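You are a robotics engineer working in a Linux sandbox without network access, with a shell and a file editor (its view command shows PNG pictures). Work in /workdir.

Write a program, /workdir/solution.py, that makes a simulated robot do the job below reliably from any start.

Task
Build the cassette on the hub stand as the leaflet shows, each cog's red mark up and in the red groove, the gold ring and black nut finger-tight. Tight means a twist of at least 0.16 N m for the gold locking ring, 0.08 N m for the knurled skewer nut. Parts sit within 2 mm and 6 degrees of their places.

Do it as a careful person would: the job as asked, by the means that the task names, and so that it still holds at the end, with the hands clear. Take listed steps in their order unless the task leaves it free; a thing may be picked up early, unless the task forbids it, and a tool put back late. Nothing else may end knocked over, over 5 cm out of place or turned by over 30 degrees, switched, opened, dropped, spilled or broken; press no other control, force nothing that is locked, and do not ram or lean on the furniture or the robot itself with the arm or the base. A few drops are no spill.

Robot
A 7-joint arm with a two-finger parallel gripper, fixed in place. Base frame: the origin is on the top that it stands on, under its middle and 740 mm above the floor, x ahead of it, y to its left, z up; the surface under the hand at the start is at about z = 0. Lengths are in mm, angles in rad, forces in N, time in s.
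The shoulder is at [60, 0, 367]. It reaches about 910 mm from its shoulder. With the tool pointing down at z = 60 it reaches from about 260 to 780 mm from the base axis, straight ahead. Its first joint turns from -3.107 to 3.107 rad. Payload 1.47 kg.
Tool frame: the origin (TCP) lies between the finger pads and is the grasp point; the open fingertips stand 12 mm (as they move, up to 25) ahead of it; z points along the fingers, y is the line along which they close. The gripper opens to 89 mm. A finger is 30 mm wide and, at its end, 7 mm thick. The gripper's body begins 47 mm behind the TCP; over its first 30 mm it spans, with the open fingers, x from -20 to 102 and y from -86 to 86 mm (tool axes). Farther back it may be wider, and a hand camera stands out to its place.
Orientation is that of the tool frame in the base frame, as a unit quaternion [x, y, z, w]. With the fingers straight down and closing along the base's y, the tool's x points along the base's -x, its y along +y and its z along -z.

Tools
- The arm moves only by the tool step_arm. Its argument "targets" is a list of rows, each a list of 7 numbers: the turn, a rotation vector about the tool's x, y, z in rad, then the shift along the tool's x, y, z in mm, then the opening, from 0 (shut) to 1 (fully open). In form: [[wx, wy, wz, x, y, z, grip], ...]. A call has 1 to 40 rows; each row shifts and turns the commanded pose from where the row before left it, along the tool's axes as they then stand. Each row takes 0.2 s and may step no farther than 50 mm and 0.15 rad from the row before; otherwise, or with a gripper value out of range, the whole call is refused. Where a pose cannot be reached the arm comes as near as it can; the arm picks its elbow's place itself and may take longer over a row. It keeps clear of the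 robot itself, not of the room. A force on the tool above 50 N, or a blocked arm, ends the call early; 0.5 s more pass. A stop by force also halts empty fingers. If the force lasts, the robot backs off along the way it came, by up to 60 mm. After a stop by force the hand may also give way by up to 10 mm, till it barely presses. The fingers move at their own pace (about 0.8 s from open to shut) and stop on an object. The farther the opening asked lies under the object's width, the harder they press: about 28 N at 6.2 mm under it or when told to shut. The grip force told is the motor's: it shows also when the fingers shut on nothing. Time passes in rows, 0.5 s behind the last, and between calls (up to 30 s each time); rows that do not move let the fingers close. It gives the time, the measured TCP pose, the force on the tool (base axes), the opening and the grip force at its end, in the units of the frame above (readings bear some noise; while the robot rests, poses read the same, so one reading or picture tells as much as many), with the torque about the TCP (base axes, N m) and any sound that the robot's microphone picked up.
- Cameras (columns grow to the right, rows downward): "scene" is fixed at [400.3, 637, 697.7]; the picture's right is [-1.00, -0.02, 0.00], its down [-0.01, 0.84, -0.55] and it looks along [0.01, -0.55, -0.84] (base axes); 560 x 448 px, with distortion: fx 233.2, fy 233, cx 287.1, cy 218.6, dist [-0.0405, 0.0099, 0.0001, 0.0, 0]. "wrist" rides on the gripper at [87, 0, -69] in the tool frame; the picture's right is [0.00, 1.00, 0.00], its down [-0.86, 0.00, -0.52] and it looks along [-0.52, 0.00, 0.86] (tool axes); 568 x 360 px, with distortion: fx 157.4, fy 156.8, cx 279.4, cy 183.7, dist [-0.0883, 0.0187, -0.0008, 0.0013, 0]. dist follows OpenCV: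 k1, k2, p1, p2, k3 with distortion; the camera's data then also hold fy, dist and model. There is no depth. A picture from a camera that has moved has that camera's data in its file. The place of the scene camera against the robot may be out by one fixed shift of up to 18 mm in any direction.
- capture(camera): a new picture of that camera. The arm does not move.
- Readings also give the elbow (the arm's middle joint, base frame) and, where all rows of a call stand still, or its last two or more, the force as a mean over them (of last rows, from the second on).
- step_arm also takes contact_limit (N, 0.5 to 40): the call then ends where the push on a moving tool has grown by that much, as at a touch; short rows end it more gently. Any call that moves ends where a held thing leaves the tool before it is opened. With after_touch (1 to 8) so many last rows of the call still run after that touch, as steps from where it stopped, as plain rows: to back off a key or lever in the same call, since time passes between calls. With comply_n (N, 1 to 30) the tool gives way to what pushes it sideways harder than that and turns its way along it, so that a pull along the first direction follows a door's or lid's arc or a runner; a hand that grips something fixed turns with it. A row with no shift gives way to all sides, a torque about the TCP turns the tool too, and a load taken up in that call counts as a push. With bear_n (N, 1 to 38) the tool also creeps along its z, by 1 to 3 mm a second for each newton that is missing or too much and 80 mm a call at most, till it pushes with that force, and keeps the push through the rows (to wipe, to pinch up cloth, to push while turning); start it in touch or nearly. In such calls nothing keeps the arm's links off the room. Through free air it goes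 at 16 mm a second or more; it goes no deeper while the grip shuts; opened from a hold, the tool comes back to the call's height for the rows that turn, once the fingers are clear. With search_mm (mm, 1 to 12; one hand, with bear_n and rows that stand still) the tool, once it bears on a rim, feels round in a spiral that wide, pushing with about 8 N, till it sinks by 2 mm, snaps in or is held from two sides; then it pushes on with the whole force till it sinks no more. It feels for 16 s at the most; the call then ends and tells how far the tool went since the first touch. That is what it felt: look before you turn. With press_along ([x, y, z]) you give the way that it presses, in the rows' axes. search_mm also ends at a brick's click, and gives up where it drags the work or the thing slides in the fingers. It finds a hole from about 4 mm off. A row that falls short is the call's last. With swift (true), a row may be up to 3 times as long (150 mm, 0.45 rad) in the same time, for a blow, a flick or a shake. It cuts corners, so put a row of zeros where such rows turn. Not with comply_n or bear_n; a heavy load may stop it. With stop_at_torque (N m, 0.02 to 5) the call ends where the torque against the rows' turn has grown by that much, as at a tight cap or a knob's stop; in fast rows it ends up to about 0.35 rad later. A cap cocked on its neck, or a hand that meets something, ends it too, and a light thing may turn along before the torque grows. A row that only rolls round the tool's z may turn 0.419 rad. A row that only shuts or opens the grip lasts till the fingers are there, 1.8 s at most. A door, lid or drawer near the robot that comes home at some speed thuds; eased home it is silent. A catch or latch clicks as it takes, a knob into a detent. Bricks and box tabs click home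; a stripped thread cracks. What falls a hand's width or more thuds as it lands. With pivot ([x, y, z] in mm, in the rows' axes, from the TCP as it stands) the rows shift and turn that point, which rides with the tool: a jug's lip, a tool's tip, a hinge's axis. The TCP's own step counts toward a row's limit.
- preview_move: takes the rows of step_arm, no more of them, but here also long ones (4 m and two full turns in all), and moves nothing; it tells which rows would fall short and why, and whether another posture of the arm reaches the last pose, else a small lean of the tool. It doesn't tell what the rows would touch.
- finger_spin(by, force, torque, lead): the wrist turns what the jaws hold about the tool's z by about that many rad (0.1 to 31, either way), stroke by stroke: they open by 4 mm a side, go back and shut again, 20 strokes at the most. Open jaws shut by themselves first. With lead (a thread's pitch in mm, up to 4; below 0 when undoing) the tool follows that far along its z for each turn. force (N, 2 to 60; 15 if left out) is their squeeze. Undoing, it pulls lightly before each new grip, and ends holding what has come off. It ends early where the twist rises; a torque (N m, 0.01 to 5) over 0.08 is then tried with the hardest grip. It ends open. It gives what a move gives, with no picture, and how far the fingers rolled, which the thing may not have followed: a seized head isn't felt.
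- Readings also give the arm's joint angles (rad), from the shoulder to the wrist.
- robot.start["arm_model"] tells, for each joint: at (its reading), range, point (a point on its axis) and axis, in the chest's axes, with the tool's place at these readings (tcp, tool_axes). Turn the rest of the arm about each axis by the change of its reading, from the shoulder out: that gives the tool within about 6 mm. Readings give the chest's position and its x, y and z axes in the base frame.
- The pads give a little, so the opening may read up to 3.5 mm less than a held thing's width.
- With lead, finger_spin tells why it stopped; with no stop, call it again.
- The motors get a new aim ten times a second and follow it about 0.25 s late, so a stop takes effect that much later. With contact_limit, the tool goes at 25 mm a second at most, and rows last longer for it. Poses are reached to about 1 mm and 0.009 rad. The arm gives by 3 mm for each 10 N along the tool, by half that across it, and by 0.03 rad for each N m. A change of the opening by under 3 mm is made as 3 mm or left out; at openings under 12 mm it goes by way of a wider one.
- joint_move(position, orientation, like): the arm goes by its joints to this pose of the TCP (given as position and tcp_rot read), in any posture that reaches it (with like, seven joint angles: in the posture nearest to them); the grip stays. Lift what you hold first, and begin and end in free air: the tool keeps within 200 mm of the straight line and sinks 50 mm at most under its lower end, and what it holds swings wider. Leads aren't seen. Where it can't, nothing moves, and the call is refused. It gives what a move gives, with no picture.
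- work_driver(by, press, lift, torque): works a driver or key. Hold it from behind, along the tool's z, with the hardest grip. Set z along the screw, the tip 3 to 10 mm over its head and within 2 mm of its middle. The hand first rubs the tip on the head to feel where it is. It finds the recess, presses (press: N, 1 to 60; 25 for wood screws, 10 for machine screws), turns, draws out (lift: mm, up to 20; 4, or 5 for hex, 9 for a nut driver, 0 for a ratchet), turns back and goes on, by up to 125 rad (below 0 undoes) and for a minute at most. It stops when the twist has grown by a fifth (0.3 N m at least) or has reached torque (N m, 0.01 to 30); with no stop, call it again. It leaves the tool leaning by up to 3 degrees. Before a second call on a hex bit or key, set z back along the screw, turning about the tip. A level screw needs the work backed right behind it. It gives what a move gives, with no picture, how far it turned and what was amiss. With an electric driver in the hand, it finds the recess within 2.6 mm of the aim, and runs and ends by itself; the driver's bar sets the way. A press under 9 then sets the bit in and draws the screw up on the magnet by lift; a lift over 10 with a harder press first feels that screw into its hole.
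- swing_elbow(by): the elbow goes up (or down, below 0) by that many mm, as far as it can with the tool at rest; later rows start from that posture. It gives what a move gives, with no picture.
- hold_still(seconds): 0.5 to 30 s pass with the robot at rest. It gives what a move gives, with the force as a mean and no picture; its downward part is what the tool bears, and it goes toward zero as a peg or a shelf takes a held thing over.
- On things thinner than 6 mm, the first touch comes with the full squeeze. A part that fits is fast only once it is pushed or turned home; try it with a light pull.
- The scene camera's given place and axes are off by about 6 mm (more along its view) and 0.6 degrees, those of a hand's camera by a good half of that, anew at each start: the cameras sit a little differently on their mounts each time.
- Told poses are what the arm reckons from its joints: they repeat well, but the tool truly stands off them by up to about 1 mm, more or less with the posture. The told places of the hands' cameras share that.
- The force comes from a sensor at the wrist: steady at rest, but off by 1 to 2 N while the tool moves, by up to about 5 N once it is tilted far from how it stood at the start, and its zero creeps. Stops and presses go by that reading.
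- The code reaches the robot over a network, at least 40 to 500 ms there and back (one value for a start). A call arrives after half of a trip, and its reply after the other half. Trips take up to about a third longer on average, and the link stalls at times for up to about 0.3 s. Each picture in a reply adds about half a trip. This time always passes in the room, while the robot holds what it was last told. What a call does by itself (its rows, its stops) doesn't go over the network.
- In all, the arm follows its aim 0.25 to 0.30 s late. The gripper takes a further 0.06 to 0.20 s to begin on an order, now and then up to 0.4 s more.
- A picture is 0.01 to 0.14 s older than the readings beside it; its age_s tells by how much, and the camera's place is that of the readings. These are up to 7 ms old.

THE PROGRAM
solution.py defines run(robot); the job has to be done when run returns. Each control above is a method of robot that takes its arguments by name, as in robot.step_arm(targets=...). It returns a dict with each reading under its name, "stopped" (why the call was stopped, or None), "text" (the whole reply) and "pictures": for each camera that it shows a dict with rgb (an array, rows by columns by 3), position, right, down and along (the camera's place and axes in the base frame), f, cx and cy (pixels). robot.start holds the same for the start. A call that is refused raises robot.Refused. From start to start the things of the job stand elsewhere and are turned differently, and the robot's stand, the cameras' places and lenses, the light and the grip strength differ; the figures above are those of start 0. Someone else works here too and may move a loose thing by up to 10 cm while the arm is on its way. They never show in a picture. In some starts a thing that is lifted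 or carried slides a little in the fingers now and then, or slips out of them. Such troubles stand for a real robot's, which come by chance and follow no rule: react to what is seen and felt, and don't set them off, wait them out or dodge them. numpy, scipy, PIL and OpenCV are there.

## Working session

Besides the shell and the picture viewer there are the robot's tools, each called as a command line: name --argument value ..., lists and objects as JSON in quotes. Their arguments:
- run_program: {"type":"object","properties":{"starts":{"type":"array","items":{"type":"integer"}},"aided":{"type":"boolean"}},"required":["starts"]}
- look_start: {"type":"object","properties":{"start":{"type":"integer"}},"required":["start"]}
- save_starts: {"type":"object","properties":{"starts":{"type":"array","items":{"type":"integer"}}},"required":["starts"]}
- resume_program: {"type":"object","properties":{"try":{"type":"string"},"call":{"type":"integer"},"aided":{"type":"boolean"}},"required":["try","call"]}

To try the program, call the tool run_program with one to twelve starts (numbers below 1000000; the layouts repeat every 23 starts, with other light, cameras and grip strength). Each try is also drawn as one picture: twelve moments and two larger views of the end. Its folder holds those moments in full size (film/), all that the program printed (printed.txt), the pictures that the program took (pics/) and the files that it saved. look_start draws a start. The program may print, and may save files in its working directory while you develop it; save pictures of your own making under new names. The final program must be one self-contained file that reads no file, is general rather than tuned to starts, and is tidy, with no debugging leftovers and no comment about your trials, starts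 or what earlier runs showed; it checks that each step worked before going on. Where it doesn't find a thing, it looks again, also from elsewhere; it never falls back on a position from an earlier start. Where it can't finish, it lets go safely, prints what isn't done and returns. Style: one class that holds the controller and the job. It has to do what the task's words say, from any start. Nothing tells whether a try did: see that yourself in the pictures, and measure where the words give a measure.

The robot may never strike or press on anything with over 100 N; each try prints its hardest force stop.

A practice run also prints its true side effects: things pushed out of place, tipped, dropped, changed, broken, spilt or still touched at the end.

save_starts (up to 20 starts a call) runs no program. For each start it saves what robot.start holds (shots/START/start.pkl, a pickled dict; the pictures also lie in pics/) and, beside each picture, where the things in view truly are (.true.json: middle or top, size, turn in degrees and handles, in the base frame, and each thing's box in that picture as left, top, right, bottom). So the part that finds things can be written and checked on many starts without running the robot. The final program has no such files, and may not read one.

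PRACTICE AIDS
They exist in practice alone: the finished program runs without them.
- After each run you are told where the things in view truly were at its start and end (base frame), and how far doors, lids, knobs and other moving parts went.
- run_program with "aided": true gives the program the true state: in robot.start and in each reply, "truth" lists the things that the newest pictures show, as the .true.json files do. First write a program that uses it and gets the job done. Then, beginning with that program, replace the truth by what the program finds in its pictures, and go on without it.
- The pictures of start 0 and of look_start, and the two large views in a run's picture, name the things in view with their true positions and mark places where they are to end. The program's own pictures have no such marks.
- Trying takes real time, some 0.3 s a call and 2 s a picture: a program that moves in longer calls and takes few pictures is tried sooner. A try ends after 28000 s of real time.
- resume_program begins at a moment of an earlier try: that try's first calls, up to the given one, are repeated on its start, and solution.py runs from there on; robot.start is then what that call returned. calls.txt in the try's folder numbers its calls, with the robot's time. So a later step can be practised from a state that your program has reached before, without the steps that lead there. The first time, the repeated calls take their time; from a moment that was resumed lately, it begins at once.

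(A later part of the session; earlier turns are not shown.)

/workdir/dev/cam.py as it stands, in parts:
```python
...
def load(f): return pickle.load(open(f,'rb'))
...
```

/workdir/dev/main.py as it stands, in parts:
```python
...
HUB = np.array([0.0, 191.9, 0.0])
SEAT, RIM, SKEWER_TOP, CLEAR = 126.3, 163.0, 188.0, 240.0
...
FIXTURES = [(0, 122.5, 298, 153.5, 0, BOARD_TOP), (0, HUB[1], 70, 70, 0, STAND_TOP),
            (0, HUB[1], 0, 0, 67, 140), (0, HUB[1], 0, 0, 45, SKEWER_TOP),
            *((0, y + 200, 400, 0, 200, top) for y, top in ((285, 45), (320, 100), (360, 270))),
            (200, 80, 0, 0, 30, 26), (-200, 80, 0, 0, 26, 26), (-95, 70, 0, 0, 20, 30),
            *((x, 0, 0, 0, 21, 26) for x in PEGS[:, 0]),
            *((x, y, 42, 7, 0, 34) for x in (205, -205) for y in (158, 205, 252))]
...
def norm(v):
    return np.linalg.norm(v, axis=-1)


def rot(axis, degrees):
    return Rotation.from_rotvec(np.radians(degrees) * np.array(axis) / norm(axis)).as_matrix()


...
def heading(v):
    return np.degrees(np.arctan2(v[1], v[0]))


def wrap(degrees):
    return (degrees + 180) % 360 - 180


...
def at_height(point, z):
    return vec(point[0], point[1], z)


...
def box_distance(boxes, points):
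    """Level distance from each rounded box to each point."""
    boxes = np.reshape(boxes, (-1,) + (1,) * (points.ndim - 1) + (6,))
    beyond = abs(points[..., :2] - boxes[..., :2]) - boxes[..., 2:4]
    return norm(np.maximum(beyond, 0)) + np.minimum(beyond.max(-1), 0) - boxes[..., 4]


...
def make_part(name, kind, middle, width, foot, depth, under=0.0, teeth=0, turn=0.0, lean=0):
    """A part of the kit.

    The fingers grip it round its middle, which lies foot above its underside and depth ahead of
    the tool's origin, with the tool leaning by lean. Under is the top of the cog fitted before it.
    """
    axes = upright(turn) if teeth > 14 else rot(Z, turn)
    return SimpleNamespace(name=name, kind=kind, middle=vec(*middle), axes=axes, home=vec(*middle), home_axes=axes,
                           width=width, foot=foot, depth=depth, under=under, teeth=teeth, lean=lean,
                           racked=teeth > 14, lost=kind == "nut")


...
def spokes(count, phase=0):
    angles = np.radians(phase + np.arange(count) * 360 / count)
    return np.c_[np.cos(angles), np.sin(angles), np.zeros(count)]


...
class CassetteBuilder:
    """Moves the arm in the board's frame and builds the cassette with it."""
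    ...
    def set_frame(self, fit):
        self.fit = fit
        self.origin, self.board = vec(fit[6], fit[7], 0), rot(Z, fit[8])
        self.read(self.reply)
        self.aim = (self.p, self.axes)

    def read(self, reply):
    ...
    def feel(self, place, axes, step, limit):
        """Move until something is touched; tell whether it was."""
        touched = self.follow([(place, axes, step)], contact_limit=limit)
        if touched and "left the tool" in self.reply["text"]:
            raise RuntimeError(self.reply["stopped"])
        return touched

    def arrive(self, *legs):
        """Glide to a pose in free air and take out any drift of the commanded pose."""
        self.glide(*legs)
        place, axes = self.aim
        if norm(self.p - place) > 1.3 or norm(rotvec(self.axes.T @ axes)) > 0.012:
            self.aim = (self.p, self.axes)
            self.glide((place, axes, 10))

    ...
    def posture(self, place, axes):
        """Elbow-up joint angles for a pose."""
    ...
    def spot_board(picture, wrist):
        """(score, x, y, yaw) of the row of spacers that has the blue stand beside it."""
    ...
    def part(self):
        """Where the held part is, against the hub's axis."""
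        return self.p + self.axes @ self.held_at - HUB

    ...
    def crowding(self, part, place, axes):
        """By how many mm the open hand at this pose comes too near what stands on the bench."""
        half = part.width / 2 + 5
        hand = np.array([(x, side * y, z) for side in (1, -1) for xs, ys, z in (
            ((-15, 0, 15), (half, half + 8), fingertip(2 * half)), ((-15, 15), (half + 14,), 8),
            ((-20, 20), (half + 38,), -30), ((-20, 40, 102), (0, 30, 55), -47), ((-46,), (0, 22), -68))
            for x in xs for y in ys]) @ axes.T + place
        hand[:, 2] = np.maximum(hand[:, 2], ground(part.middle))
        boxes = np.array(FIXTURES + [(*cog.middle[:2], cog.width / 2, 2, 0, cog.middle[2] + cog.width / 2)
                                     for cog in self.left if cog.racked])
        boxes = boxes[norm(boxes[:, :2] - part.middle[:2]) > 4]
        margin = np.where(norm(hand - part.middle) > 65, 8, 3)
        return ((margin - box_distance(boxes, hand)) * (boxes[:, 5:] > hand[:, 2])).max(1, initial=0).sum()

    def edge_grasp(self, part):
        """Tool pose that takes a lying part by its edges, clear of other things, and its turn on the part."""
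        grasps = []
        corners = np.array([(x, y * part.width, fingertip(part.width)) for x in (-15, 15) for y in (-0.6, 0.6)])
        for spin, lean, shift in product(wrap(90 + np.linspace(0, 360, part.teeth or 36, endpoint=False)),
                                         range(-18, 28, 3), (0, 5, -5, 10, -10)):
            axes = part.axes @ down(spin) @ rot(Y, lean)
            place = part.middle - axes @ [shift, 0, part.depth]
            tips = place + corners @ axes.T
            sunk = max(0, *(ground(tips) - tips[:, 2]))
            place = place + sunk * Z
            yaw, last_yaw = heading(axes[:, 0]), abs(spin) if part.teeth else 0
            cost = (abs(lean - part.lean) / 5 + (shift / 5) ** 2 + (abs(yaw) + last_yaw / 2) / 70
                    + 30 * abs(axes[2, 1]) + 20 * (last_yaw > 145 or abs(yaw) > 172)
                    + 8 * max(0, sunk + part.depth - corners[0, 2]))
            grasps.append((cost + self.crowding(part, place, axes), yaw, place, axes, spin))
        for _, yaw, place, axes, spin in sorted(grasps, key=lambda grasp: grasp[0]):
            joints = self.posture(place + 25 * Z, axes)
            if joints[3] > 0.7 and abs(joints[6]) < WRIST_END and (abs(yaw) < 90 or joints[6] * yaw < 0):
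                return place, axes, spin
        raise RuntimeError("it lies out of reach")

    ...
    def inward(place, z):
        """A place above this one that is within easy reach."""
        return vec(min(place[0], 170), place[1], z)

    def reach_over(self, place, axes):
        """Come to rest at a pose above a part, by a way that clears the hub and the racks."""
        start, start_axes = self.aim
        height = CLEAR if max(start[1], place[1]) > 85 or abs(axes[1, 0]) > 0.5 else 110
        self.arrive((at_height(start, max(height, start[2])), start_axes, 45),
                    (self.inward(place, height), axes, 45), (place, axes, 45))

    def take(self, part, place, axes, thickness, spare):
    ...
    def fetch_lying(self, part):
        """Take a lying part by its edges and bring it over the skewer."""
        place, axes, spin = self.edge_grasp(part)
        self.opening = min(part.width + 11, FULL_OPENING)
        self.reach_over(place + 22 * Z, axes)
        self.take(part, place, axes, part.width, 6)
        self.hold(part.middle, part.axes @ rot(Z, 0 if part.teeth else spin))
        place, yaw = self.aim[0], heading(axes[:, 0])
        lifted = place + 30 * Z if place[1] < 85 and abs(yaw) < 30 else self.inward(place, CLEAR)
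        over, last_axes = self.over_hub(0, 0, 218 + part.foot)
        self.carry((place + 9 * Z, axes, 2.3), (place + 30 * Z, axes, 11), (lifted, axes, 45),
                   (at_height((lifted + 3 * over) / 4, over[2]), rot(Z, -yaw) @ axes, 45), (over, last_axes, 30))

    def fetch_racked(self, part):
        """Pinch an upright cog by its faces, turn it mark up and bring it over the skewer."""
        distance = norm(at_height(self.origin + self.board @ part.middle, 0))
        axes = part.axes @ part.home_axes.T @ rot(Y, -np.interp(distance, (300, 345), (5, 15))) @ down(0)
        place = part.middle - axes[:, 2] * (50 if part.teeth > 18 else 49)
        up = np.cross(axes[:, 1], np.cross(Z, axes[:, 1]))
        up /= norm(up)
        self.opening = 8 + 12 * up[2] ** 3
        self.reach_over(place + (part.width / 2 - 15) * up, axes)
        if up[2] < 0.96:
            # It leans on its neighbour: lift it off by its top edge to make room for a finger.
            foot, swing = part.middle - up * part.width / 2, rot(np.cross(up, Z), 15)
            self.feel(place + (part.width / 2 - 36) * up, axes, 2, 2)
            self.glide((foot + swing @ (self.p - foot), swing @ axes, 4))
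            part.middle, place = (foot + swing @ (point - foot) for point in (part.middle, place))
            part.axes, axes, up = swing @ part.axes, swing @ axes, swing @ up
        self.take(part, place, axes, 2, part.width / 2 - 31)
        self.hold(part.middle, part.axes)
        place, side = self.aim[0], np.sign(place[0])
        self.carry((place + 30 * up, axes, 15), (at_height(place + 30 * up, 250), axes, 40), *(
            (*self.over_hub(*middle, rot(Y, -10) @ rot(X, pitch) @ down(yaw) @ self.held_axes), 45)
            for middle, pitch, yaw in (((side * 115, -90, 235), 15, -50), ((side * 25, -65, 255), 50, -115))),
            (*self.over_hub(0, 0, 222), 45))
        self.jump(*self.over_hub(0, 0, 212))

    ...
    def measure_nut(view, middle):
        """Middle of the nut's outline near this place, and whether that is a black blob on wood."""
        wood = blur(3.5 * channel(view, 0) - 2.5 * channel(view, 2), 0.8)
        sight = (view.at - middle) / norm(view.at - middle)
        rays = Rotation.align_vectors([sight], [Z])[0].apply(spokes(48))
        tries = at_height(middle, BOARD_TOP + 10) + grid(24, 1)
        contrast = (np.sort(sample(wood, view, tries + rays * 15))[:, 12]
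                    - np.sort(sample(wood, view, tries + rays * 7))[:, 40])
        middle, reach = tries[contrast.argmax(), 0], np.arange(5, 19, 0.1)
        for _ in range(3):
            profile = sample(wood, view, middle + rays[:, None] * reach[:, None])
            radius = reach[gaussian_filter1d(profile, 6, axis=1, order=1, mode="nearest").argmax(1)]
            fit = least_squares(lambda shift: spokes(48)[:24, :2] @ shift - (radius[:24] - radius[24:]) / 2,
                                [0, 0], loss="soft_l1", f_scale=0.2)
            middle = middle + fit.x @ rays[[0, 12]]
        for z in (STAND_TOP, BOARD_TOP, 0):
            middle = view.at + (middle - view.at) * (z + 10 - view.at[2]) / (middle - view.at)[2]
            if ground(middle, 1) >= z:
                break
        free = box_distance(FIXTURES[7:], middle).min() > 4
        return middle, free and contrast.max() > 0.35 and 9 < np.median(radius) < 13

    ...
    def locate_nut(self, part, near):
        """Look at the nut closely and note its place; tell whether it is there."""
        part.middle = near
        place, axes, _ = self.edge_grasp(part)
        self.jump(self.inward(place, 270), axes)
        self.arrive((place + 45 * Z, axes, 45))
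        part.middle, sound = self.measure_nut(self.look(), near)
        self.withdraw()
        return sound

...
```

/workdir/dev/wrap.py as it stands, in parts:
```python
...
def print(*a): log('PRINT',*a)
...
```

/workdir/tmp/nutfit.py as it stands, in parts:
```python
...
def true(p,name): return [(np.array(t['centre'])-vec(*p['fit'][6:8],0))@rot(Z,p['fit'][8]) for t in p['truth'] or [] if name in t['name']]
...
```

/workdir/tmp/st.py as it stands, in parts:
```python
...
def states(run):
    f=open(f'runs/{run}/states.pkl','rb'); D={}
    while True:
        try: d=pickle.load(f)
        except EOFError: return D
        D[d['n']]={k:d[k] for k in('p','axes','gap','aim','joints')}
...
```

```bash
cd /workdir; ls runs | tail -15; for r in runs/035_start112 runs/035_start116; do echo $r; awk '/== the skewer nut/{f=1} f' $r/log.txt | cut -c1-220 | head -60; done; cat tmp/t10.py; cat tmp/t12.py; cat tmp/r.sh
```

```text
032_start110
033_start110
034_start110
035_start112
035_start113
035_start114
035_start115
035_start116
035_start117
035_start118
035_start119
035_start120
035_start121
035_start122
035_start123
runs/035_start112
== the skewer nut
418 915s withdraw P(-0.6 192.3 239.8) e(-0.5 0.1 -0.2) F(0.4 0.1 -0.3)  g 46.4 
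419 920s track/jump P(-0.5 79.7 259.8)  F(-0.1 -0.0 -0.2)  g 46.4 
420 921s track/grip P(-0.5 79.7 259.8) e(-0.5 -0.3 -0.2) F(-0.0 -0.0 -0.3)  g 88.5 
MOVE (-0.04 -0.15 0.01)
422 924s track/jump P(-0.6 80.0 260.2) e(-0.6 0.0 0.2) F(-0.1 -0.2 -0.3)  g 88.5 
423 927s find/jump P(-0.6 80.2 259.9) e(-0.6 0.2 -0.1) F(-0.1 -0.2 -0.4)  g 88.5 
424 929s find P(129.7 89.7 259.7) e(-0.3 -0.3 -0.3) F(-0.2 -0.1 0.1)  g 88.5 
426 932s find P(-129.1 89.7 260.9) e(0.9 -0.3 0.9) F(-0.1 -0.3 -0.4)  g 88.5 
428 936s locate_nut/jump P(-39.1 67.8 270.0)  F(0.2 0.0 -0.1)  g 88.5 
429 938s locate_nut P(-40.2 67.2 96.1)  F(-1.0 -1.5 0.5)  g 88.5 STOP stops so far: 1, the hardest at 79 N stopped in row 5: the force on the tool passed its limit at 79 N (the readings are from after the stop); =M
PRINT Trouble with the skewer nut: stopped in row 5: the force on the tool passed its limit at 79 N (the readings are from after the stop); the commanded pose is now the measured one
430 940s mount/grip P(-39.9 67.4 96.5) e(0.3 0.2 0.4) F(-0.1 -0.3 0.2)  g 88.5  stops so far: 1, the hardest at 79 N
431 942s withdraw P(-41.7 67.1 239.9) e(-1.5 -0.0 -0.1) F(0.0 0.0 -0.3)  g 88.5  stops so far: 1, the hardest at 79 N
432 945s track/jump P(-0.1 80.2 259.6)  F(-0.0 0.3 -0.4)  g 88.5  stops so far: 1, the hardest at 79 N
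433 946s track/grip P(-0.2 80.3 259.7) e(-0.2 0.3 -0.3) F(-0.0 0.0 -0.3)  g 88.5  stops so far: 1, the hardest at 79 N
MOVE (0.17 -0.30 -0.01)
435 949s track/jump P(-0.2 80.4 259.4) e(-0.2 0.4 -0.6) F(-0.0 0.1 -0.2)  g 88.5  stops so far: 1, the hardest at 79 N
436 952s find/jump P(-0.2 80.5 260.1) e(-0.2 0.5 0.1) F(-0.0 0.3 -0.4)  g 88.5  stops so far: 1, the hardest at 79 N
437 954s find P(129.5 89.1 259.4) e(-0.5 -0.9 -0.6) F(0.5 0.4 0.1)  g 88.5  stops so far: 1, the hardest at 79 N
439 957s find P(-129.3 90.0 260.0) e(0.7 0.0 0.0) F(0.3 0.2 -0.3)  g 88.5  stops so far: 1, the hardest at 79 N
441 961s locate_nut/jump P(-37.1 68.0 269.9)  F(0.2 0.1 -0.1)  g 88.5  stops so far: 1, the hardest at 79 N
442 963s locate_nut P(-38.0 67.4 96.7)  F(-0.7 -0.2 1.1)  g 88.9 STOP stops so far: 2, the hardest at 79 N stopped in row 5: the force on the tool passed its limit at 70 N (the readings are from after the stop); =M
PRINT Trouble with the skewer nut: stopped in row 5: the force on the tool passed its limit at 70 N (the readings are from after the stop); the commanded pose is now the measured one
443 965s mount/grip P(-37.7 67.4 97.1) e(0.3 0.0 0.4) F(-0.5 -0.4 0.3)  g 88.5  stops so far: 2, the hardest at 79 N
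444 967s withdraw P(-39.5 67.7 240.2) e(-1.5 0.3 0.2) F(0.0 -0.1 -0.1)  g 88.5  stops so far: 2, the hardest at 79 N
445 970s track/jump P(-0.2 80.1 260.0)  F(0.4 0.3 -0.4)  g 88.5  stops so far: 2, the hardest at 79 N
446 970s track/grip P(-0.3 80.1 260.0) e(-0.3 0.1 0.0) F(0.2 0.2 -0.3)  g 88.5  stops so far: 2, the hardest at 79 N
MOVE (0.07 -0.16 -0.01)
448 974s track/jump P(-0.6 79.7 259.6) e(-0.6 -0.3 -0.4) F(0.1 0.1 -0.1)  g 88.5  stops so far: 2, the hardest at 79 N
449 977s find/jump P(-0.6 80.5 259.4) e(-0.6 0.5 -0.6) F(-0.0 0.1 -0.2)  g 88.5  stops so far: 2, the hardest at 79 N
450 978s find P(129.9 89.6 259.8) e(-0.1 -0.4 -0.2) F(0.4 0.0 0.5)  g 88.5  stops so far: 2, the hardest at 79 N
452 980s find P(-130.4 89.8 259.4) e(-0.4 -0.2 -0.6) F(0.2 0.0 -0.2)  g 88.5  stops so far: 2, the hardest at 79 N
454 985s locate_nut/jump P(-37.9 67.6 269.6)  F(-0.3 0.2 -0.1)  g 88.5  stops so far: 2, the hardest at 79 N
455 987s locate_nut P(-38.9 66.5 95.9)  F(0.3 -0.5 -0.2)  g 88.5 STOP stops so far: 3, the hardest at 79 N stopped in row 5: the force on the tool passed its limit at 68 N (the readings are from after the stop); =M
PRINT Trouble with the skewer nut: stopped in row 5: the force on the tool passed its limit at 68 N (the readings are from after the stop); the commanded pose is now the measured one
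456 988s mount/grip P(-38.8 67.0 96.4) e(0.1 0.5 0.5) F(-0.2 -0.8 0.1)  g 88.5  stops so far: 3, the hardest at 79 N
457 990s withdraw P(-39.7 67.4 239.8) e(-0.8 0.9 -0.2) F(0.1 0.4 -0.8)  g 88.5  stops so far: 3, the hardest at 79 N
458 992s track/jump P(-0.1 80.2 260.1)  F(0.1 0.1 -0.3)  g 88.5  stops so far: 3, the hardest at 79 N
459 993s track/grip P(-0.1 80.3 260.0) e(-0.1 0.3 0.0) F(0.1 0.1 -0.2)  g 88.5  stops so far: 3, the hardest at 79 N
MOVE (0.05 -0.04 0.00)
461 997s track/jump P(-0.1 79.7 259.7) e(-0.1 -0.3 -0.3) F(0.1 0.1 -0.4)  g 88.5  stops so far: 3, the hardest at 79 N
462 1000s find/jump P(-0.3 80.1 260.0) e(-0.3 0.1 0.0) F(0.3 0.4 -0.1)  g 88.5  stops so far: 3, the hardest at 79 N
463 1001s find P(129.8 89.9 259.1) e(-0.2 -0.1 -0.9) F(-0.3 -0.2 -0.5)  g 88.5  stops so far: 3, the hardest at 79 N
465 1004s find P(-129.1 90.0 260.6) e(0.9 0.0 0.6) F(-0.1 0.2 0.0)  g 88.5  stops so far: 3, the hardest at 79 N
467 1009s locate_nut/jump P(-38.6 67.9 269.4)  F(-0.2 -0.0 -0.2)  g 88.5  stops so far: 3, the hardest at 79 N
468 1011s locate_nut P(-36.7 64.5 92.4) e(1.3 -3.5 5.4) F(-3.7 -4.8 11.0)  g 88.9  stops so far: 3, the hardest at 79 N
469 1012s locate_nut P(-36.6 64.7 91.9) e(1.4 -3.3 4.9) F(-6.1 -8.3 18.8)  g 88.9  stops so far: 3, the hardest at 79 N
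471 1014s withdraw P(-38.3 74.5 234.8) e(-0.3 6.5 -5.2) F(0.1 0.1 -0.2)  g 88.5  stops so far: 3, the hardest at 79 N
FOUND (-39.5 68.5 22.0) n (0.00 0.00 1.00) mark (-0.00 -1.00 -0.00) []
472 1018s reach_over P(-41.4 71.6 91.3)  F(0.1 0.0 1.7)  g 30.0 STOP stops so far: 4, the hardest at 79 N stopped in row 6: the force on the tool passed its limit at 64 N (the readings are from after the stop); =M
PRINT Trouble with the skewer nut: stopped in row 6: the force on the tool passed its limit at 64 N (the readings are from after the stop); the commanded pose is now the measured one
473 1019s mount/grip P(-41.3 71.8 91.6) e(0.1 0.2 0.3) F(-0.2 -0.3 0.6)  g 30.0  stops so far: 4, the hardest at 79 N
474 1021s withdraw P(-40.1 72.3 240.5) e(1.4 0.6 0.5) F(0.2 0.3 0.1)  g 30.0  stops so far: 4, the hardest at 79 N
475 1023s track/jump P(-0.2 80.3 260.0)  F(0.1 0.3 -0.1)  g 30.0  stops so far: 4, the hardest at 79 N
476 1025s track/grip P(-0.2 80.3 260.1) e(-0.2 0.3 0.1) F(0.1 0.0 -0.1)  g 88.9  stops so far: 4, the hardest at 79 N
MOVE (0.01 -0.10 -0.01)
478 1029s track/jump P(-0.3 80.0 259.8) e(-0.3 0.0 -0.2) F(0.2 0.2 -0.2)  g 88.9  stops so far: 4, the hardest at 79 N
479 1032s find/jump P(-0.6 79.8 260.3) e(-0.6 -0.2 0.3) F(0.2 0.0 -0.2)  g 88.9  stops so far: 4, the hardest at 79 N
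480 1033s find P(130.5 90.2 260.0) e(0.5 0.2 0.0) F(0.6 -0.2 0.1)  g 88.9  stops so far: 4, the hardest at 79 N
runs/035_start116
== the skewer nut
382 864s withdraw P(-0.3 191.7 240.4) e(-0.6 -0.1 0.4) F(-0.1 -0.2 0.4)  g 46.4 
383 865s track/jump P(-0.1 79.7 259.3)  F(0.5 -0.1 0.3)  g 46.4 
384 867s track/grip P(-0.0 79.6 259.5) e(-0.0 -0.4 -0.5) F(-0.2 -0.1 0.3)  g 88.7 
MOVE (0.37 0.18 -0.02)
386 870s track/jump P(-0.0 80.1 259.6) e(-0.0 0.1 -0.4) F(-0.2 -0.4 0.3)  g 88.7 
387 873s find/jump P(0.4 80.3 259.5) e(0.4 0.3 -0.5) F(-0.4 -0.2 0.4)  g 88.7 
388 874s find P(129.8 90.1 259.9) e(-0.2 0.1 -0.1) F(0.2 -0.3 0.4)  g 88.7 
390 877s find P(-130.9 90.0 259.6) e(-0.9 -0.0 -0.4) F(-0.2 -0.0 0.3)  g 88.7 
392 882s locate_nut/jump P(104.6 259.1 269.8)  F(-0.3 -0.4 0.5)  g 88.7 
393 884s locate_nut P(105.6 260.5 100.8)  F(0.5 -0.1 0.9)  g 88.7 STOP stops so far: 1, the hardest at 84 N stopped in row 5: the force on the tool passed its limit at 84 N (the readings are from after the stop); =M
PRINT Trouble with the skewer nut: stopped in row 5: the force on the tool passed its limit at 84 N (the readings are from after the stop); the commanded pose is now the measured one
394 886s mount/grip P(105.7 261.6 101.4) e(0.1 1.1 0.6) F(-0.1 -0.5 0.4)  g 88.7  stops so far: 1, the hardest at 84 N
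395 888s withdraw P(105.7 261.0 241.0) e(0.1 0.5 1.0) F(-0.2 -0.3 0.4)  g 88.7  stops so far: 1, the hardest at 84 N
396 890s track/jump P(0.1 80.2 259.7)  F(0.1 -0.1 0.3)  g 88.7  stops so far: 1, the hardest at 84 N
397 892s track/grip P(0.1 80.2 259.8) e(0.1 0.2 -0.2) F(0.0 -0.1 0.3)  g 88.7  stops so far: 1, the hardest at 84 N
MOVE (0.12 0.07 0.00)
399 895s track/jump P(0.2 80.7 259.6) e(0.2 0.7 -0.4) F(-0.2 -0.3 0.6)  g 88.7  stops so far: 1, the hardest at 84 N
400 898s find/jump P(0.1 80.2 260.4) e(0.1 0.2 0.4) F(-0.6 -0.1 0.4)  g 88.7  stops so far: 1, the hardest at 84 N
401 899s find P(129.9 90.5 259.2) e(-0.1 0.5 -0.8) F(-0.2 -0.0 0.3)  g 88.7  stops so far: 1, the hardest at 84 N
403 902s find P(-130.2 90.4 260.1) e(-0.2 0.4 0.1) F(0.2 -0.2 0.2)  g 88.7  stops so far: 1, the hardest at 84 N
405 906s locate_nut/jump P(104.6 258.1 269.4)  F(-0.4 -0.2 0.4)  g 88.7  stops so far: 1, the hardest at 84 N
406 908s locate_nut P(104.5 258.1 134.6)  F(-1.7 -0.4 3.9)  g 88.7 STOP stops so far: 2, the hardest at 84 N stopped in row 5: the force on the tool passed its limit at 75 N (the readings are from after the stop); =M
PRINT Trouble with the skewer nut: stopped in row 5: the force on the tool passed its limit at 75 N (the readings are from after the stop); the commanded pose is now the measured one
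407 909s mount/grip P(104.5 258.1 134.7) e(0.0 0.0 0.1) F(-1.7 -0.4 3.8)  g 88.7  stops so far: 2, the hardest at 84 N
408 912s withdraw P(104.6 259.2 240.0) e(0.2 1.1 0.0) F(-0.4 -0.3 0.4)  g 88.7  stops so far: 2, the hardest at 84 N
409 914s track/jump P(1.0 80.4 260.4)  F(-0.4 -0.4 0.2)  g 88.7  stops so far: 2, the hardest at 84 N
410 916s track/grip P(-0.1 80.2 260.5) e(-0.1 0.2 0.5) F(-0.3 -0.3 0.3)  g 88.7  stops so far: 2, the hardest at 84 N
MOVE (-0.07 -0.16 -0.01)
412 920s track/jump P(0.3 80.3 260.3) e(0.3 0.3 0.3) F(-0.3 -0.2 0.3)  g 88.7  stops so far: 2, the hardest at 84 N
413 922s find/jump P(-0.1 80.3 259.8) e(-0.1 0.3 -0.2) F(-0.4 -0.3 0.5)  g 88.7  stops so far: 2, the hardest at 84 N
414 924s find P(130.0 90.0 260.3) e(-0.0 -0.0 0.3) F(-0.2 -0.2 0.7)  g 88.7  stops so far: 2, the hardest at 84 N
416 926s find P(-130.4 90.3 260.0) e(-0.4 0.3 0.0) F(-0.4 0.1 0.2)  g 88.7  stops so far: 2, the hardest at 84 N
418 930s locate_nut/jump P(105.1 259.6 269.9)  F(-0.7 -0.3 0.4)  g 88.7  stops so far: 2, the hardest at 84 N
419 932s locate_nut P(105.7 260.0 101.9)  F(0.0 -0.4 1.2)  g 88.7 STOP stops so far: 3, the hardest at 84 N stopped in row 5: the force on the tool passed its limit at 50 N (the readings are from after the stop); =M
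PRINT Trouble with the skewer nut: stopped in row 5: the force on the tool passed its limit at 50 N (the readings are from after the stop); the commanded pose is now the measured one
420 934s mount/grip P(105.7 260.1 102.0) e(-0.0 0.1 0.1) F(-0.1 0.4 1.1)  g 88.7  stops so far: 3, the hardest at 84 N
421 936s withdraw P(105.7 259.2 239.7) e(0.0 -0.8 -0.3) F(-0.7 -0.2 0.5)  g 88.7  stops so far: 3, the hardest at 84 N
422 938s track/jump P(1.2 81.0 259.4)  F(-0.4 -0.4 0.4)  g 88.7  stops so far: 3, the hardest at 84 N
423 940s track/grip P(0.3 79.8 259.7) e(0.3 -0.2 -0.3) F(-0.3 -0.5 0.3)  g 88.7  stops so far: 3, the hardest at 84 N
MOVE (0.07 -0.11 -0.03)
425 943s track/jump P(0.2 80.0 260.0) e(0.2 -0.0 0.0) F(-0.4 -0.5 0.5)  g 88.7  stops so far: 3, the hardest at 84 N
426 946s find/jump P(0.3 80.1 259.9) e(0.3 0.1 -0.1) F(-0.3 -0.1 0.3)  g 88.7  stops so far: 3, the hardest at 84 N
427 947s find P(129.3 90.3 260.2) e(-0.7 0.3 0.2) F(-0.7 -0.1 0.4)  g 88.7  stops so far: 3, the hardest at 84 N
429 950s find P(-130.1 89.6 260.2) e(-0.1 -0.4 0.2) F(-0.7 -0.5 0.3)  g 88.7  stops so far: 3, the hardest at 84 N
431 954s locate_nut/jump P(105.1 257.0 270.0)  F(-0.8 -0.2 0.2)  g 88.7  stops so far: 3, the hardest at 84 N
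432 956s locate_nut P(104.7 256.4 134.6)  F(-1.1 -0.0 3.5)  g 88.7 STOP stops so far: 4, the hardest at 85 N stopped in row 5: the force on the tool passed its limit at 85 N (the readings are from after the stop); =M
PRINT Trouble with the skewer nut: stopped in row 5: the force on the tool passed its limit at 85 N (the readings are from after the stop); the commanded pose is now the measured one
433 957s mount/grip P(104.7 256.4 134.6) e(0.0 0.0 0.0) F(-1.3 -0.2 3.8)  g 88.7  stops so far: 4, the hardest at 85 N
434 960s withdraw P(105.1 256.2 239.6) e(0.4 -0.2 -0.4) F(-0.5 -0.1 0.4)  g 88.7  stops so far: 4, the hardest at 85 N
435 961s track/jump P(-0.2 79.1 259.3)  F(-0.1 -0.4 0.6)  g 88.7  stops so far: 4, the hardest at 85 N
436 962s track/grip P(0.1 80.2 259.5) e(0.1 0.2 -0.5) F(-0.4 -0.1 0.4)  g 88.7  stops so far: 4, the hardest at 85 N
MOVE (0.14 -0.05 -0.00)
438 966s track/jump P(0.2 80.2 259.6) e(0.2 0.2 -0.4) F(-0.3 -0.0 0.3)  g 88.7  stops so far: 4, the hardest at 85 N
439 969s find/jump P(0.4 79.8 259.5) e(0.4 -0.2 -0.5) F(-0.4 -0.2 0.2)  g 88.7  stops so far: 4, the hardest at 85 N
440 970s find P(129.6 89.6 259.2) e(-0.4 -0.4 -0.8) F(-0.4 0.2 0.6)  g 88.7  stops so far: 4, the hardest at 85 N
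442 973s find P(-130.5 89.7 259.2) e(-0.5 -0.3 -0.8) F(-0.2 -0.4 0.5)  g 88.7  stops so far: 4, the hardest at 85 N
444 977s locate_nut/jump P(104.9 258.5 269.6)  F(-0.4 -0.1 0.4)  g 88.7  stops so far: 4, the hardest at 85 N
445 979s locate_nut P(106.9 259.5 100.6)  F(0.3 0.3 2.1)  g 88.7 STOP stops so far: 5, the hardest at 85 N stopped in row 5: the force on the tool passed its limit at 77 N (the readings are from after the stop); =M
PRINT Trouble with the skewer nut: stopped in row 5: the force on the tool passed its limit at 77 N (the readings are from after the stop); the commanded pose is now the measured one
__name__='x'
exec(open('tmp/nutfit.py').read().replace("open('dev/main.py').read()","open('dev/main.py').read().replace('return middle, free and contrast.max() > 0.35 and 9 < np.median(radius) < 13','return middle.round(1), round(float(contrast.max()),2), round(float(np.median(radius)),1)')"))
for run in sys.argv[1:]:
  P=[(f,pickle.load(open(f,'rb'))) for f in sorted(glob.glob(run+'/p[0-9]*.pkl'))]
  P=[(f,p) for f,p in P if p['tag']=='the skewer nut']; F=[]; k=0
  for f,p in P[:int(14 if '118' in run else 4)]:
    v=make_view(p['raw'],p['fit'])
    if p['by']=='find':
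        F.append(v)
        if len(F)==2: C=CassetteBuilder.spot_nut(F); print(run[-3:],f[-8:-4],C[:5,:2].astype(int).tolist()); F=[]; k=0
    if p['by']=='locate_nut': print('    ',f[-8:-4],*CassetteBuilder.measure_nut(v,C[k])); k+=1
__name__='x'
exec(open('tmp/nutfit.py').read())
N={16:'sixteen',18:'eighteen',21:'twenty one',24:'twenty four',28:'twenty eight',32:'thirty two'}
C={p.name:p for p in kit()}; B=CassetteBuilder
for run in sorted(glob.glob('runs/030_*'))+['runs/035_start122']:
    P=[p for p in pics(run) if p['by']=='locate']
    for i in range(0,len(P),3):
        Q=P[i:i+3]; part=C[Q[0]['tag']]
        if not part.racked or abs(Q[1]['p'][1]-min(part.home[1],250))>12 or abs(Q[1]['p'][0]-part.home[0])>45: continue
        V=[make_view(p['raw'],p['fit']) for p in Q]
        g=np.array(list(product(np.arange(-6,6.1,1),np.arange(-3,3.1,.5),(-1,0,1),(88,89,90,91,92),(0,))))+[*part.home,0,0]
        sc=B.outline(part,V,g)[0]; k=sc.argmax()
        T=[c for p in Q for c in true(p,N[part.teeth])]
        print(run[-3:],part.teeth,'home',sc[k].round(2),(g[k,:3]-part.home).round(1),[float(B.outline(part,[v],g[k:k+1])[0][0].round(1)) for v in V],'true off',(T[0]-part.home).round() if T else '')
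#!/bin/bash
cd /workdir; date; for r in runs/$1_*; do echo $r; grep -E "PRINT|ERR|RES|FOUND|FIT${2}" $r/log.txt | grep -v "let fall" | sed -e 's/PRINT Trouble with/T/; s/-tooth cog/T/g' | cut -c1-135; done
```

```bash
cd /workdir; cat tmp/nutfit.py | head -30; cat tmp/st.py; cat > tmp/t13.py <<'E'
__name__='x'
exec(open('tmp/nutfit.py').read())
for run,ns in (('035_start116',(393,406,419,432)),('035_start112',(429,468,472))):
    f=open(f'runs/{run}/states.pkl','rb')
    while True:
        try: d=pickle.load(f)
        except EOFError: break
        if d['n'] in ns:
            p,R=d['p'],d['axes']
            out=[]
            for r,z in ((66.5,130),(58.5,135),(50.5,139.5),(44.5,144),(5,188)):
                ring=at_height(HUB,z)+spokes(360)*r
                q=(ring-p)@R
                k=np.argmin(norm(q[:,:2])); out.append(q[k].round())
            print(run,d['n'],p.round(),'yaw',round(heading(R[:,0])),'z',R[:,2].round(2),*out)
E
python3 tmp/t13.py
```

```text
exec(open('dev/main.py').read())
import pickle,glob,sys
np.set_printoptions(suppress=True,linewidth=200)
def pics(run): return [pickle.load(open(f,'rb')) for f in sorted(glob.glob(f'{run}/p[0-9]*.pkl'))]
def true(p,name): return [(np.array(t['centre'])-vec(*p['fit'][6:8],0))@rot(Z,p['fit'][8]) for t in p['truth'] or [] if name in t['name']]
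def measure(view,middle):
    red=channel(view,0); rays=spokes(48)
    tries=middle+grid(16,1)
    middle=tries[(sample(red,view,tries+rays*16)-sample(red,view,tries+rays*7.5)).mean(1).argmax(),0]
    reach=np.arange(5,19,.1)
    for _ in range(3):
        prof=sample(red,view,middle+rays[:,None]*reach[:,None])
        edge=gaussian_filter1d(prof,6,axis=1,order=1,mode='nearest')
        r=reach[edge.argmax(1)]
        odd=(r[:24]-r[24:])/2
        d=least_squares(lambda d:rays[:24,:2]@d-odd,[0,0],loss='soft_l1',f_scale=.2).x
        middle=middle+at_height(d,0)
    return middle,np.percentile(r,[10,50,90]).round(1)
if __name__=='__main__':
  for run in sys.argv[1:]:
    P=[p for p in pics(run) if p['tag']=='the nut']
    T=[c for p in P[:3] for c in true(p,'nut')] or [vec(-108,231,22)]
    v=make_view(P[2]['raw'],P[2]['fit']); m,r=measure(v,T[0]+[3,2,0]); print(run,((m-T[0])@P[2]['R']).round(2),r)
exec(open('dev/main.py').read())
import pickle,glob,sys,re
np.set_printoptions(suppress=True,linewidth=200)
def states(run):
    f=open(f'runs/{run}/states.pkl','rb'); D={}
    while True:
        try: d=pickle.load(f)
        except EOFError: return D
        D[d['n']]={k:d[k] for k in('p','axes','gap','aim','joints')}
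if __name__=='__main__':
  for r in sorted(glob.glob('runs/035_*'))+['runs/034_start110','runs/031_start109']:
    D=states(r[5:]); T=open(r+'/log.txt').read().split('== the skewer')[1]
    for l in T.split('\n'):
        if re.match(r'\d+ \d+s (locate_nut|reach_over|take/feel) ',l):
            d=D[int(l.split()[0])]; ring=(at_height(HUB,130)+spokes(360)*66.5-d['p'])@d['axes']
            near=ring[abs(ring[:,0])<20]; k=norm(ring[:,:2]).argmin()
            print(r[-3:],l.split()[2],'STOP' if 'STOP' in l else '',d['p'].round(),d['gap'],'yaw',round(heading(d['axes'][:,0])),'nearest',ring[k].round(),'in strip',near[abs(near[:,1]).argmin()].round() if len(near) else '')
035_start116 393 [106. 261. 101.] yaw -60 z [-0.02 -0.   -1.  ] [  3.  60. -28.] [  4.  68. -33.] [  4.  76. -37.] [  4.  82. -42.] [  6. 122. -85.]
035_start116 406 [104. 258. 135.] yaw -60 z [-0.01 -0.   -1.  ] [ 3. 57.  5.] [ 3. 65.  0.] [ 3. 73. -4.] [ 4. 79. -9.] [  5. 119. -52.]
035_start116 419 [106. 260. 102.] yaw -60 z [-0. -0. -1.] [  3.  59. -28.] [  3.  67. -33.] [  4.  75. -37.] [  4.  81. -42.] [  6. 121. -86.]
035_start116 432 [105. 256. 135.] yaw -60 z [-0.01 -0.01 -1.  ] [ 1. 56.  5.] [ 2. 64.  1.] [ 2. 73. -4.] [ 2. 79. -8.] [  4. 119. -52.]
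035_start112 429 [-40.  67.  96.] yaw -10 z [-0.01  0.   -1.  ] [  8. -64. -34.] [  9. -72. -39.] [ 10. -80. -43.] [ 11. -86. -48.] [  16. -125.  -92.]
035_start112 468 [-37.  64.  92.] yaw -10 z [ 0.01  0.02 -1.  ] [  8. -66. -36.] [  8. -74. -41.] [  9. -83. -45.] [ 10. -89. -50.] [  15. -129.  -93.]
035_start112 472 [-41.  72.  91.] yaw -10 z [-0.01 -0.01 -1.  ] [  9. -59. -40.] [ 10. -67. -45.] [ 12. -75. -49.] [ 12. -81. -54.] [  18. -119.  -98.]
```

```bash
cd /workdir; cp dev/main.py dev/main_v4.py; python3 - <<'E'
s=open('dev/main.py').read()
def rep(a,b):
    global s
    assert s.count(a)==1,(s.count(a),a)
    s=s.replace(a,b)
rep('''                           racked=teeth > 14, lost=kind == "nut")''','''                           racked=teeth > 14, lost=kind == "nut", barred=[])''')
rep('''            ((-20, 20), (half + 38,), -30), ((-20, 40, 102), (0, 30, 55), -47), ((-46,), (0, 22), -68))
            for x in xs for y in ys]) @ axes.T + place''','''            ((-20, 20), (half + 38,), -30), ((-20, 0, 20), (min(half + 58, 86),), -42),
            ((-20, 40, 102), (0, 30, 55), -47), ((-46,), (0, 22), -68))
            for x in xs for y in ys]) @ axes.T + place''')
rep('''                    + 8 * max(0, sunk + part.depth - corners[0, 2]))''','''                    + 8 * max(0, sunk + part.depth - corners[0, 2])
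                    + 15 * sum(abs(wrap(yaw - barred)) < 25 for barred in part.barred))''')
rep('''    def reach_over(self, place, axes):
        """Come to rest at a pose above a part, by a way that clears the hub and the racks."""
        start, start_axes = self.aim
        height = CLEAR if max(start[1], place[1]) > 85 or abs(axes[1, 0]) > 0.5 else 110
        self.arrive((at_height(start, max(height, start[2])), start_axes, 45),
                    (self.inward(place, height), axes, 45), (place, axes, 45))
''','''    def reach_over(self, part, place, axes):
        """Come to rest at a pose above a part, by a way that clears the hub and the racks."""
        start, start_axes = self.aim
        height = CLEAR if part.lost or max(start[1], place[1]) > 85 or abs(axes[1, 0]) > 0.5 else 110
        legs = [(at_height(start, max(height, start[2])), start_axes, 45), (self.inward(place, height), axes, 45)]
        if part.lost:
            self.arrive(*legs)
            if self.feel(place, axes, 10, 5):
                part.barred.append(heading(axes[:, 0]))
                raise RuntimeError("the hand met something on its way down")
            legs = []
        self.arrive(*legs, (place, axes, 45))
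''')
rep('self.reach_over(place + 22 * Z, axes)','self.reach_over(part, place + 22 * Z, axes)')
rep('self.reach_over(place + (part.width / 2 - 15) * up, axes)','self.reach_over(part, place + (part.width / 2 - 15) * up, axes)')
rep('''        self.arrive((place + 45 * Z, axes, 45))
        part.middle, sound''','''        self.opening = part.width + 11
        self.reach_over(part, place + 48 * Z, axes)
        part.middle, sound''')
rep('''        free = box_distance(FIXTURES[7:], middle).min() > 4
        return middle, free and contrast.max() > 0.35 and 9 < np.median(radius) < 13''','''        room = box_distance(FIXTURES[7:], middle).min()
        plain = room > 10 and abs(box_distance(FIXTURES[0], middle)[0]) > 12
        return middle, room > 4 and contrast.max() > (0.35 if plain else 0.6) and 9 < np.median(radius) < 13''')
open('dev/main.py','w').write(s)
E
cat tmp/fake.py; ls shots | head -30; cat > tmp/t14.py <<'E'
__name__='x'
exec(open('tmp/nutfit.py').read())
import json
seen={}
for d in sorted(glob.glob('shots/*')):
    n=int(d.split('/')[1])
    if n%23 in seen: continue
    T={}
    for f in glob.glob(d+'/**/*.true.json',recursive=True):
        J=json.load(open(f))
        for t in (J if isinstance(J,list) else J.get('things',J)): T[t['name']]=t
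    seen[n%23]=(d,T)
print(sorted(seen)); print([ (k,v) for k,v in list(seen[0][1].items())][:3]); print(list(seen[0][1]))
E
python3 tmp/t14.py
```

```text
# replays a recorded survey, then follows commands ideally: catches crashes only
import sys,pickle,glob,os,numpy as np
from scipy.spatial.transform import Rotation as R
os.makedirs('/tmp/fk',exist_ok=True); os.chdir('/tmp/fk')
src=open('/workdir/solution.py').read(); G={'__name__':'sol'}; exec(src,G)
run='/workdir/runs/026_start37'; P={int(f[-7:-4]):pickle.load(open(f,'rb')) for f in glob.glob(run+'/p[0-9]*.pkl')}
class Robot:
    class Refused(Exception): pass
    def __init__(s):
        s.start=pickle.load(open('/workdir/shots/14/start.pkl','rb')); s.o=dict(s.start); s.last=None
    def out(s):
        s.o['time']+=1; s.o.update(stopped=None,text=''); return dict(s.o)
    def step_arm(s,targets,**k):
        for r in targets:
            assert np.linalg.norm(r[3:6])<=50.01 and 0<=r[6]<=1,r
            q=R.from_quat(s.o['tcp_rot']); s.o['position']=list(s.o['position']+q.apply(r[3:6])); s.o['tcp_rot']=list((q*R.from_rotvec(r[:3])).as_quat())
        g=r[6]*88.9; s.o['finger_gap']=(g+7 if g else 1.6) if len(targets)==1 and g<s.o['finger_gap']-9 else s.o['finger_gap'] if g==s.last else g; s.last=g
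        return s.out()
    def joint_move(s,position,orientation,like): s.o.update(position=position,tcp_rot=orientation); s.o['joint angles']=like; return s.out()
    def capture(s,camera):
        f=P[17]['fit']; p=(s.o['position']-np.r_[f[6:8],0])@G['rot']([0,0,1],f[8])
        b=min(P.values(),key=lambda q:np.linalg.norm(q['p']-p)); return dict(pictures={camera:b['raw']},truth=b['truth'])
G['CassetteBuilder'].survey=lambda s:(s.set_frame(P[17]['fit']),s.jump(np.array([0,40,110.]),G['down'](0)))
G['run'](Robot()); os.system("grep -E 'PRINT|ERR|==|RES|FOUND' log.txt | cut -c1-120 | uniq | head -30")
0
1
10
11
12
13
14
15
16
17
18
19
2
20
21
22
3
4
5
6
7
8
9
[0, 1, 2, 3, 4, 5, 6, 7, 8, 9, 10, 11, 12, 13, 14, 15, 16, 17, 18, 19, 20, 21, 22]
[('cog spacer', {'name': 'cog spacer', 'centre': [674.0, 416.0, 24.0], 'size': [41.0, 41.0, 3.0], 'yaw': 41.0, 'tilt': 0, 'foot_top_z': [22.0, 25.0], 'box': [191, 270, 206, 284]}), ('thirty two tooth cog', {'name': 'thirty two tooth cog', 'centre': [486.0, 586.0, 78.0], 'size': [133.0, 133.0, 2.0], 'yaw': -139.0, 'tilt': 90, 'foot_top_z': [6.0, 150.0], 'box': [228, 320, 276, 362]}), ('twenty eight tooth cog', {'name': 'twenty eight tooth cog', 'centre': [178.0, 316.0, 70.0], 'size': [117.0, 117.0, 2.0], 'yaw': -139.0, 'tilt': 90, 'foot_top_z': [7.0, 133.0], 'box': [352, 227, 380, 256]})]
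['cog spacer', 'thirty two tooth cog', 'twenty eight tooth cog', 'twenty four tooth cog', 'twenty one tooth cog', 'eighteen tooth cog', 'sixteen tooth cog', 'fourteen tooth cog', 'twelve tooth cog', 'gold locking ring']
```

```bash
cd /workdir; cat > tmp/t14.py <<'E'
__name__='x'
exec(open('tmp/nutfit.py').read())
import json
class R_:
    class Refused(Exception): pass
for n in range(23):
    d=f'shots/{n}'; T={}
    for f in glob.glob(d+'/**/*.true.json',recursive=True):
        J=json.load(open(f))
        for t in (J if isinstance(J,list) else J.get('things',J)): T[t['name']]=t
    r=R_(); r.start=pickle.load(open(d+'/start.pkl','rb')); b=CassetteBuilder(r)
    found=max(b.spot_board(r.start['pictures'][k],k=='wrist') for k in('scene','wrist'))
    a,c=(np.array(T[k]['centre']) for k in('thirty two tooth cog','twenty eight tooth cog')) if 'thirty two tooth cog' in T and 'twenty eight tooth cog' in T else (None,None)
    if a is not None:
        yaw=heading(a-c); o=(a+c)/2-rot(Z,yaw)@[0,252,0]; found=(0,*o[:2],yaw)
    b.set_frame(np.r_[np.zeros(6),found[1:]])
    nut=[t for k,t in T.items() if 'nut' in k]; leaf=[t for k,t in T.items() if 'leaf' in k]
    if not nut: print(n,'no nut'); continue
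    part=b.left[-1]; b.left=[part]; part.middle=(np.array(nut[0]['centre'])-b.origin)@b.board
    place,axes,spin=b.edge_grasp(part)
    ring=(at_height(HUB,130)+spokes(360)*66.5-place)@axes
    box=box_distance((41,0,61,86,0,0),ring)[0].min()
    print(n,part.middle.round(),'d',norm((part.middle-HUB)[:2]).round(),'yaw',round(heading(axes[:,0])),'z',axes[:,2].round(2),'shift',((part.middle-place)@axes).round(),'crowd',round(b.crowding(part,place,axes),1),'box',round(box),'rear',round(box_distance((-23,0,23,22,0,0),ring)[0].min()),'q7',b.posture(place,axes)[6].round(1),[((np.array(t['centre'])-b.origin)@b.board).round() for t in leaf])
E
python3 tmp/t14.py
```

```text
0 no nut
1 no nut
2 no nut
3 no nut
4 no nut
5 no nut
6 no nut
7 no nut
8 no nut
9 no nut
10 no nut
11 no nut
12 no nut
13 no nut
14 [-95. 262.  22.] d 118.0 yaw 40 z [ 0.31  0.26 -0.91] shift [ 8.  0. 25.] crowd 15.8 box -36 rear 57 q7 -2.6 []
15 no nut
16 no nut
17 no nut
18 no nut
19 no nut
20 no nut
21 no nut
22 no nut
```

```bash
cd /workdir; for r in runs/02[3-9]_* runs/03*; do [ -f $r/log.txt ] && { n=${r##*start}; x=$(awk '/== the (skewer )?nut/{f=1} f' $r/log.txt | grep -m1 FOUND | cut -c1-30); [ -n "$x" ] && echo $((n%23)) $r $x; }; done | sort -n; ls tmp/*.py; ls runs/035_start112; grep -il nut runs/035_start112/*.txt runs/035_start112/*.json
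```

```text
0 runs/035_start115 FOUND (-107.1 230.6 22.0) n (0
2 runs/035_start117 FOUND (31.2 55.3 22.0) n (0.00
3 runs/035_start118 FOUND (-193.9 275.3 22.0) n (0
4 runs/035_start119 FOUND (-22.7 70.9 22.0) n (0.0
5 runs/035_start120 FOUND (119.2 90.9 22.0) n (0.0
6 runs/035_start121 FOUND (92.5 -53.3 10.0) n (0.0
7 runs/035_start122 FOUND (142.6 162.3 22.0) n (0.
8 runs/035_start123 FOUND (122.4 137.3 22.0) n (0.
14 runs/026_start37 FOUND (-186.2 275.3 22.0) 0.0
14 runs/028_start37 FOUND (-96.8 261.5 22.0) 0.0 [
16 runs/028_start39 FOUND (52.2 -45.9 10.0) 0.0 []
17 runs/031_start109 FOUND (104.1 206.7 22.0) n (0.
18 runs/034_start110 FOUND (32.3 89.5 22.0) n (0.00
20 runs/035_start112 FOUND (-39.5 68.5 22.0) n (0.0
21 runs/035_start113 FOUND (114.0 120.1 22.0) n (0.
22 runs/035_start114 FOUND (105.3 145.7 22.0) n (0.
tmp/coarse.py
tmp/cogs.py
tmp/fake.py
tmp/kin.py
tmp/kin2.py
tmp/l.py
tmp/loc.py
tmp/m.py
tmp/mont.py
tmp/nutfit.py
tmp/nuts.py
tmp/probe.py
tmp/show.py
tmp/spc.py
tmp/st.py
tmp/t.py
tmp/t10.py
tmp/t11.py
tmp/t12.py
tmp/t13.py
tmp/t14.py
tmp/t2.py
tmp/t3.py
tmp/t4.py
tmp/t5.py
tmp/t6.py
tmp/t7.py
tmp/t8.py
tmp/t9.py
calls.txt
film
film.png
log.txt
p003.pkl
p005.pkl
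p007.pkl
p009.pkl
p011.pkl
p015.pkl
p036.pkl
p055.pkl
p076.pkl
p095.pkl
p116.pkl
p135.pkl
p156.pkl
p175.pkl
p196.pkl
p215.pkl
p236.pkl
p255.pkl
p276.pkl
p287.pkl
p291.pkl
p293.pkl
p296.pkl
p299.pkl
p302.pkl
p328.pkl
p350.pkl
p421.pkl
p425.pkl
p427.pkl
p434.pkl
p438.pkl
p440.pkl
p447.pkl
p451.pkl
p453.pkl
p460.pkl
p464.pkl
p466.pkl
p470.pkl
p477.pkl
p481.pkl
p483.pkl
pics
printed.txt
solution.py
states.pkl
runs/035_start112/log.txtgrep: runs/035_start112/*.json: No such file or directory
```

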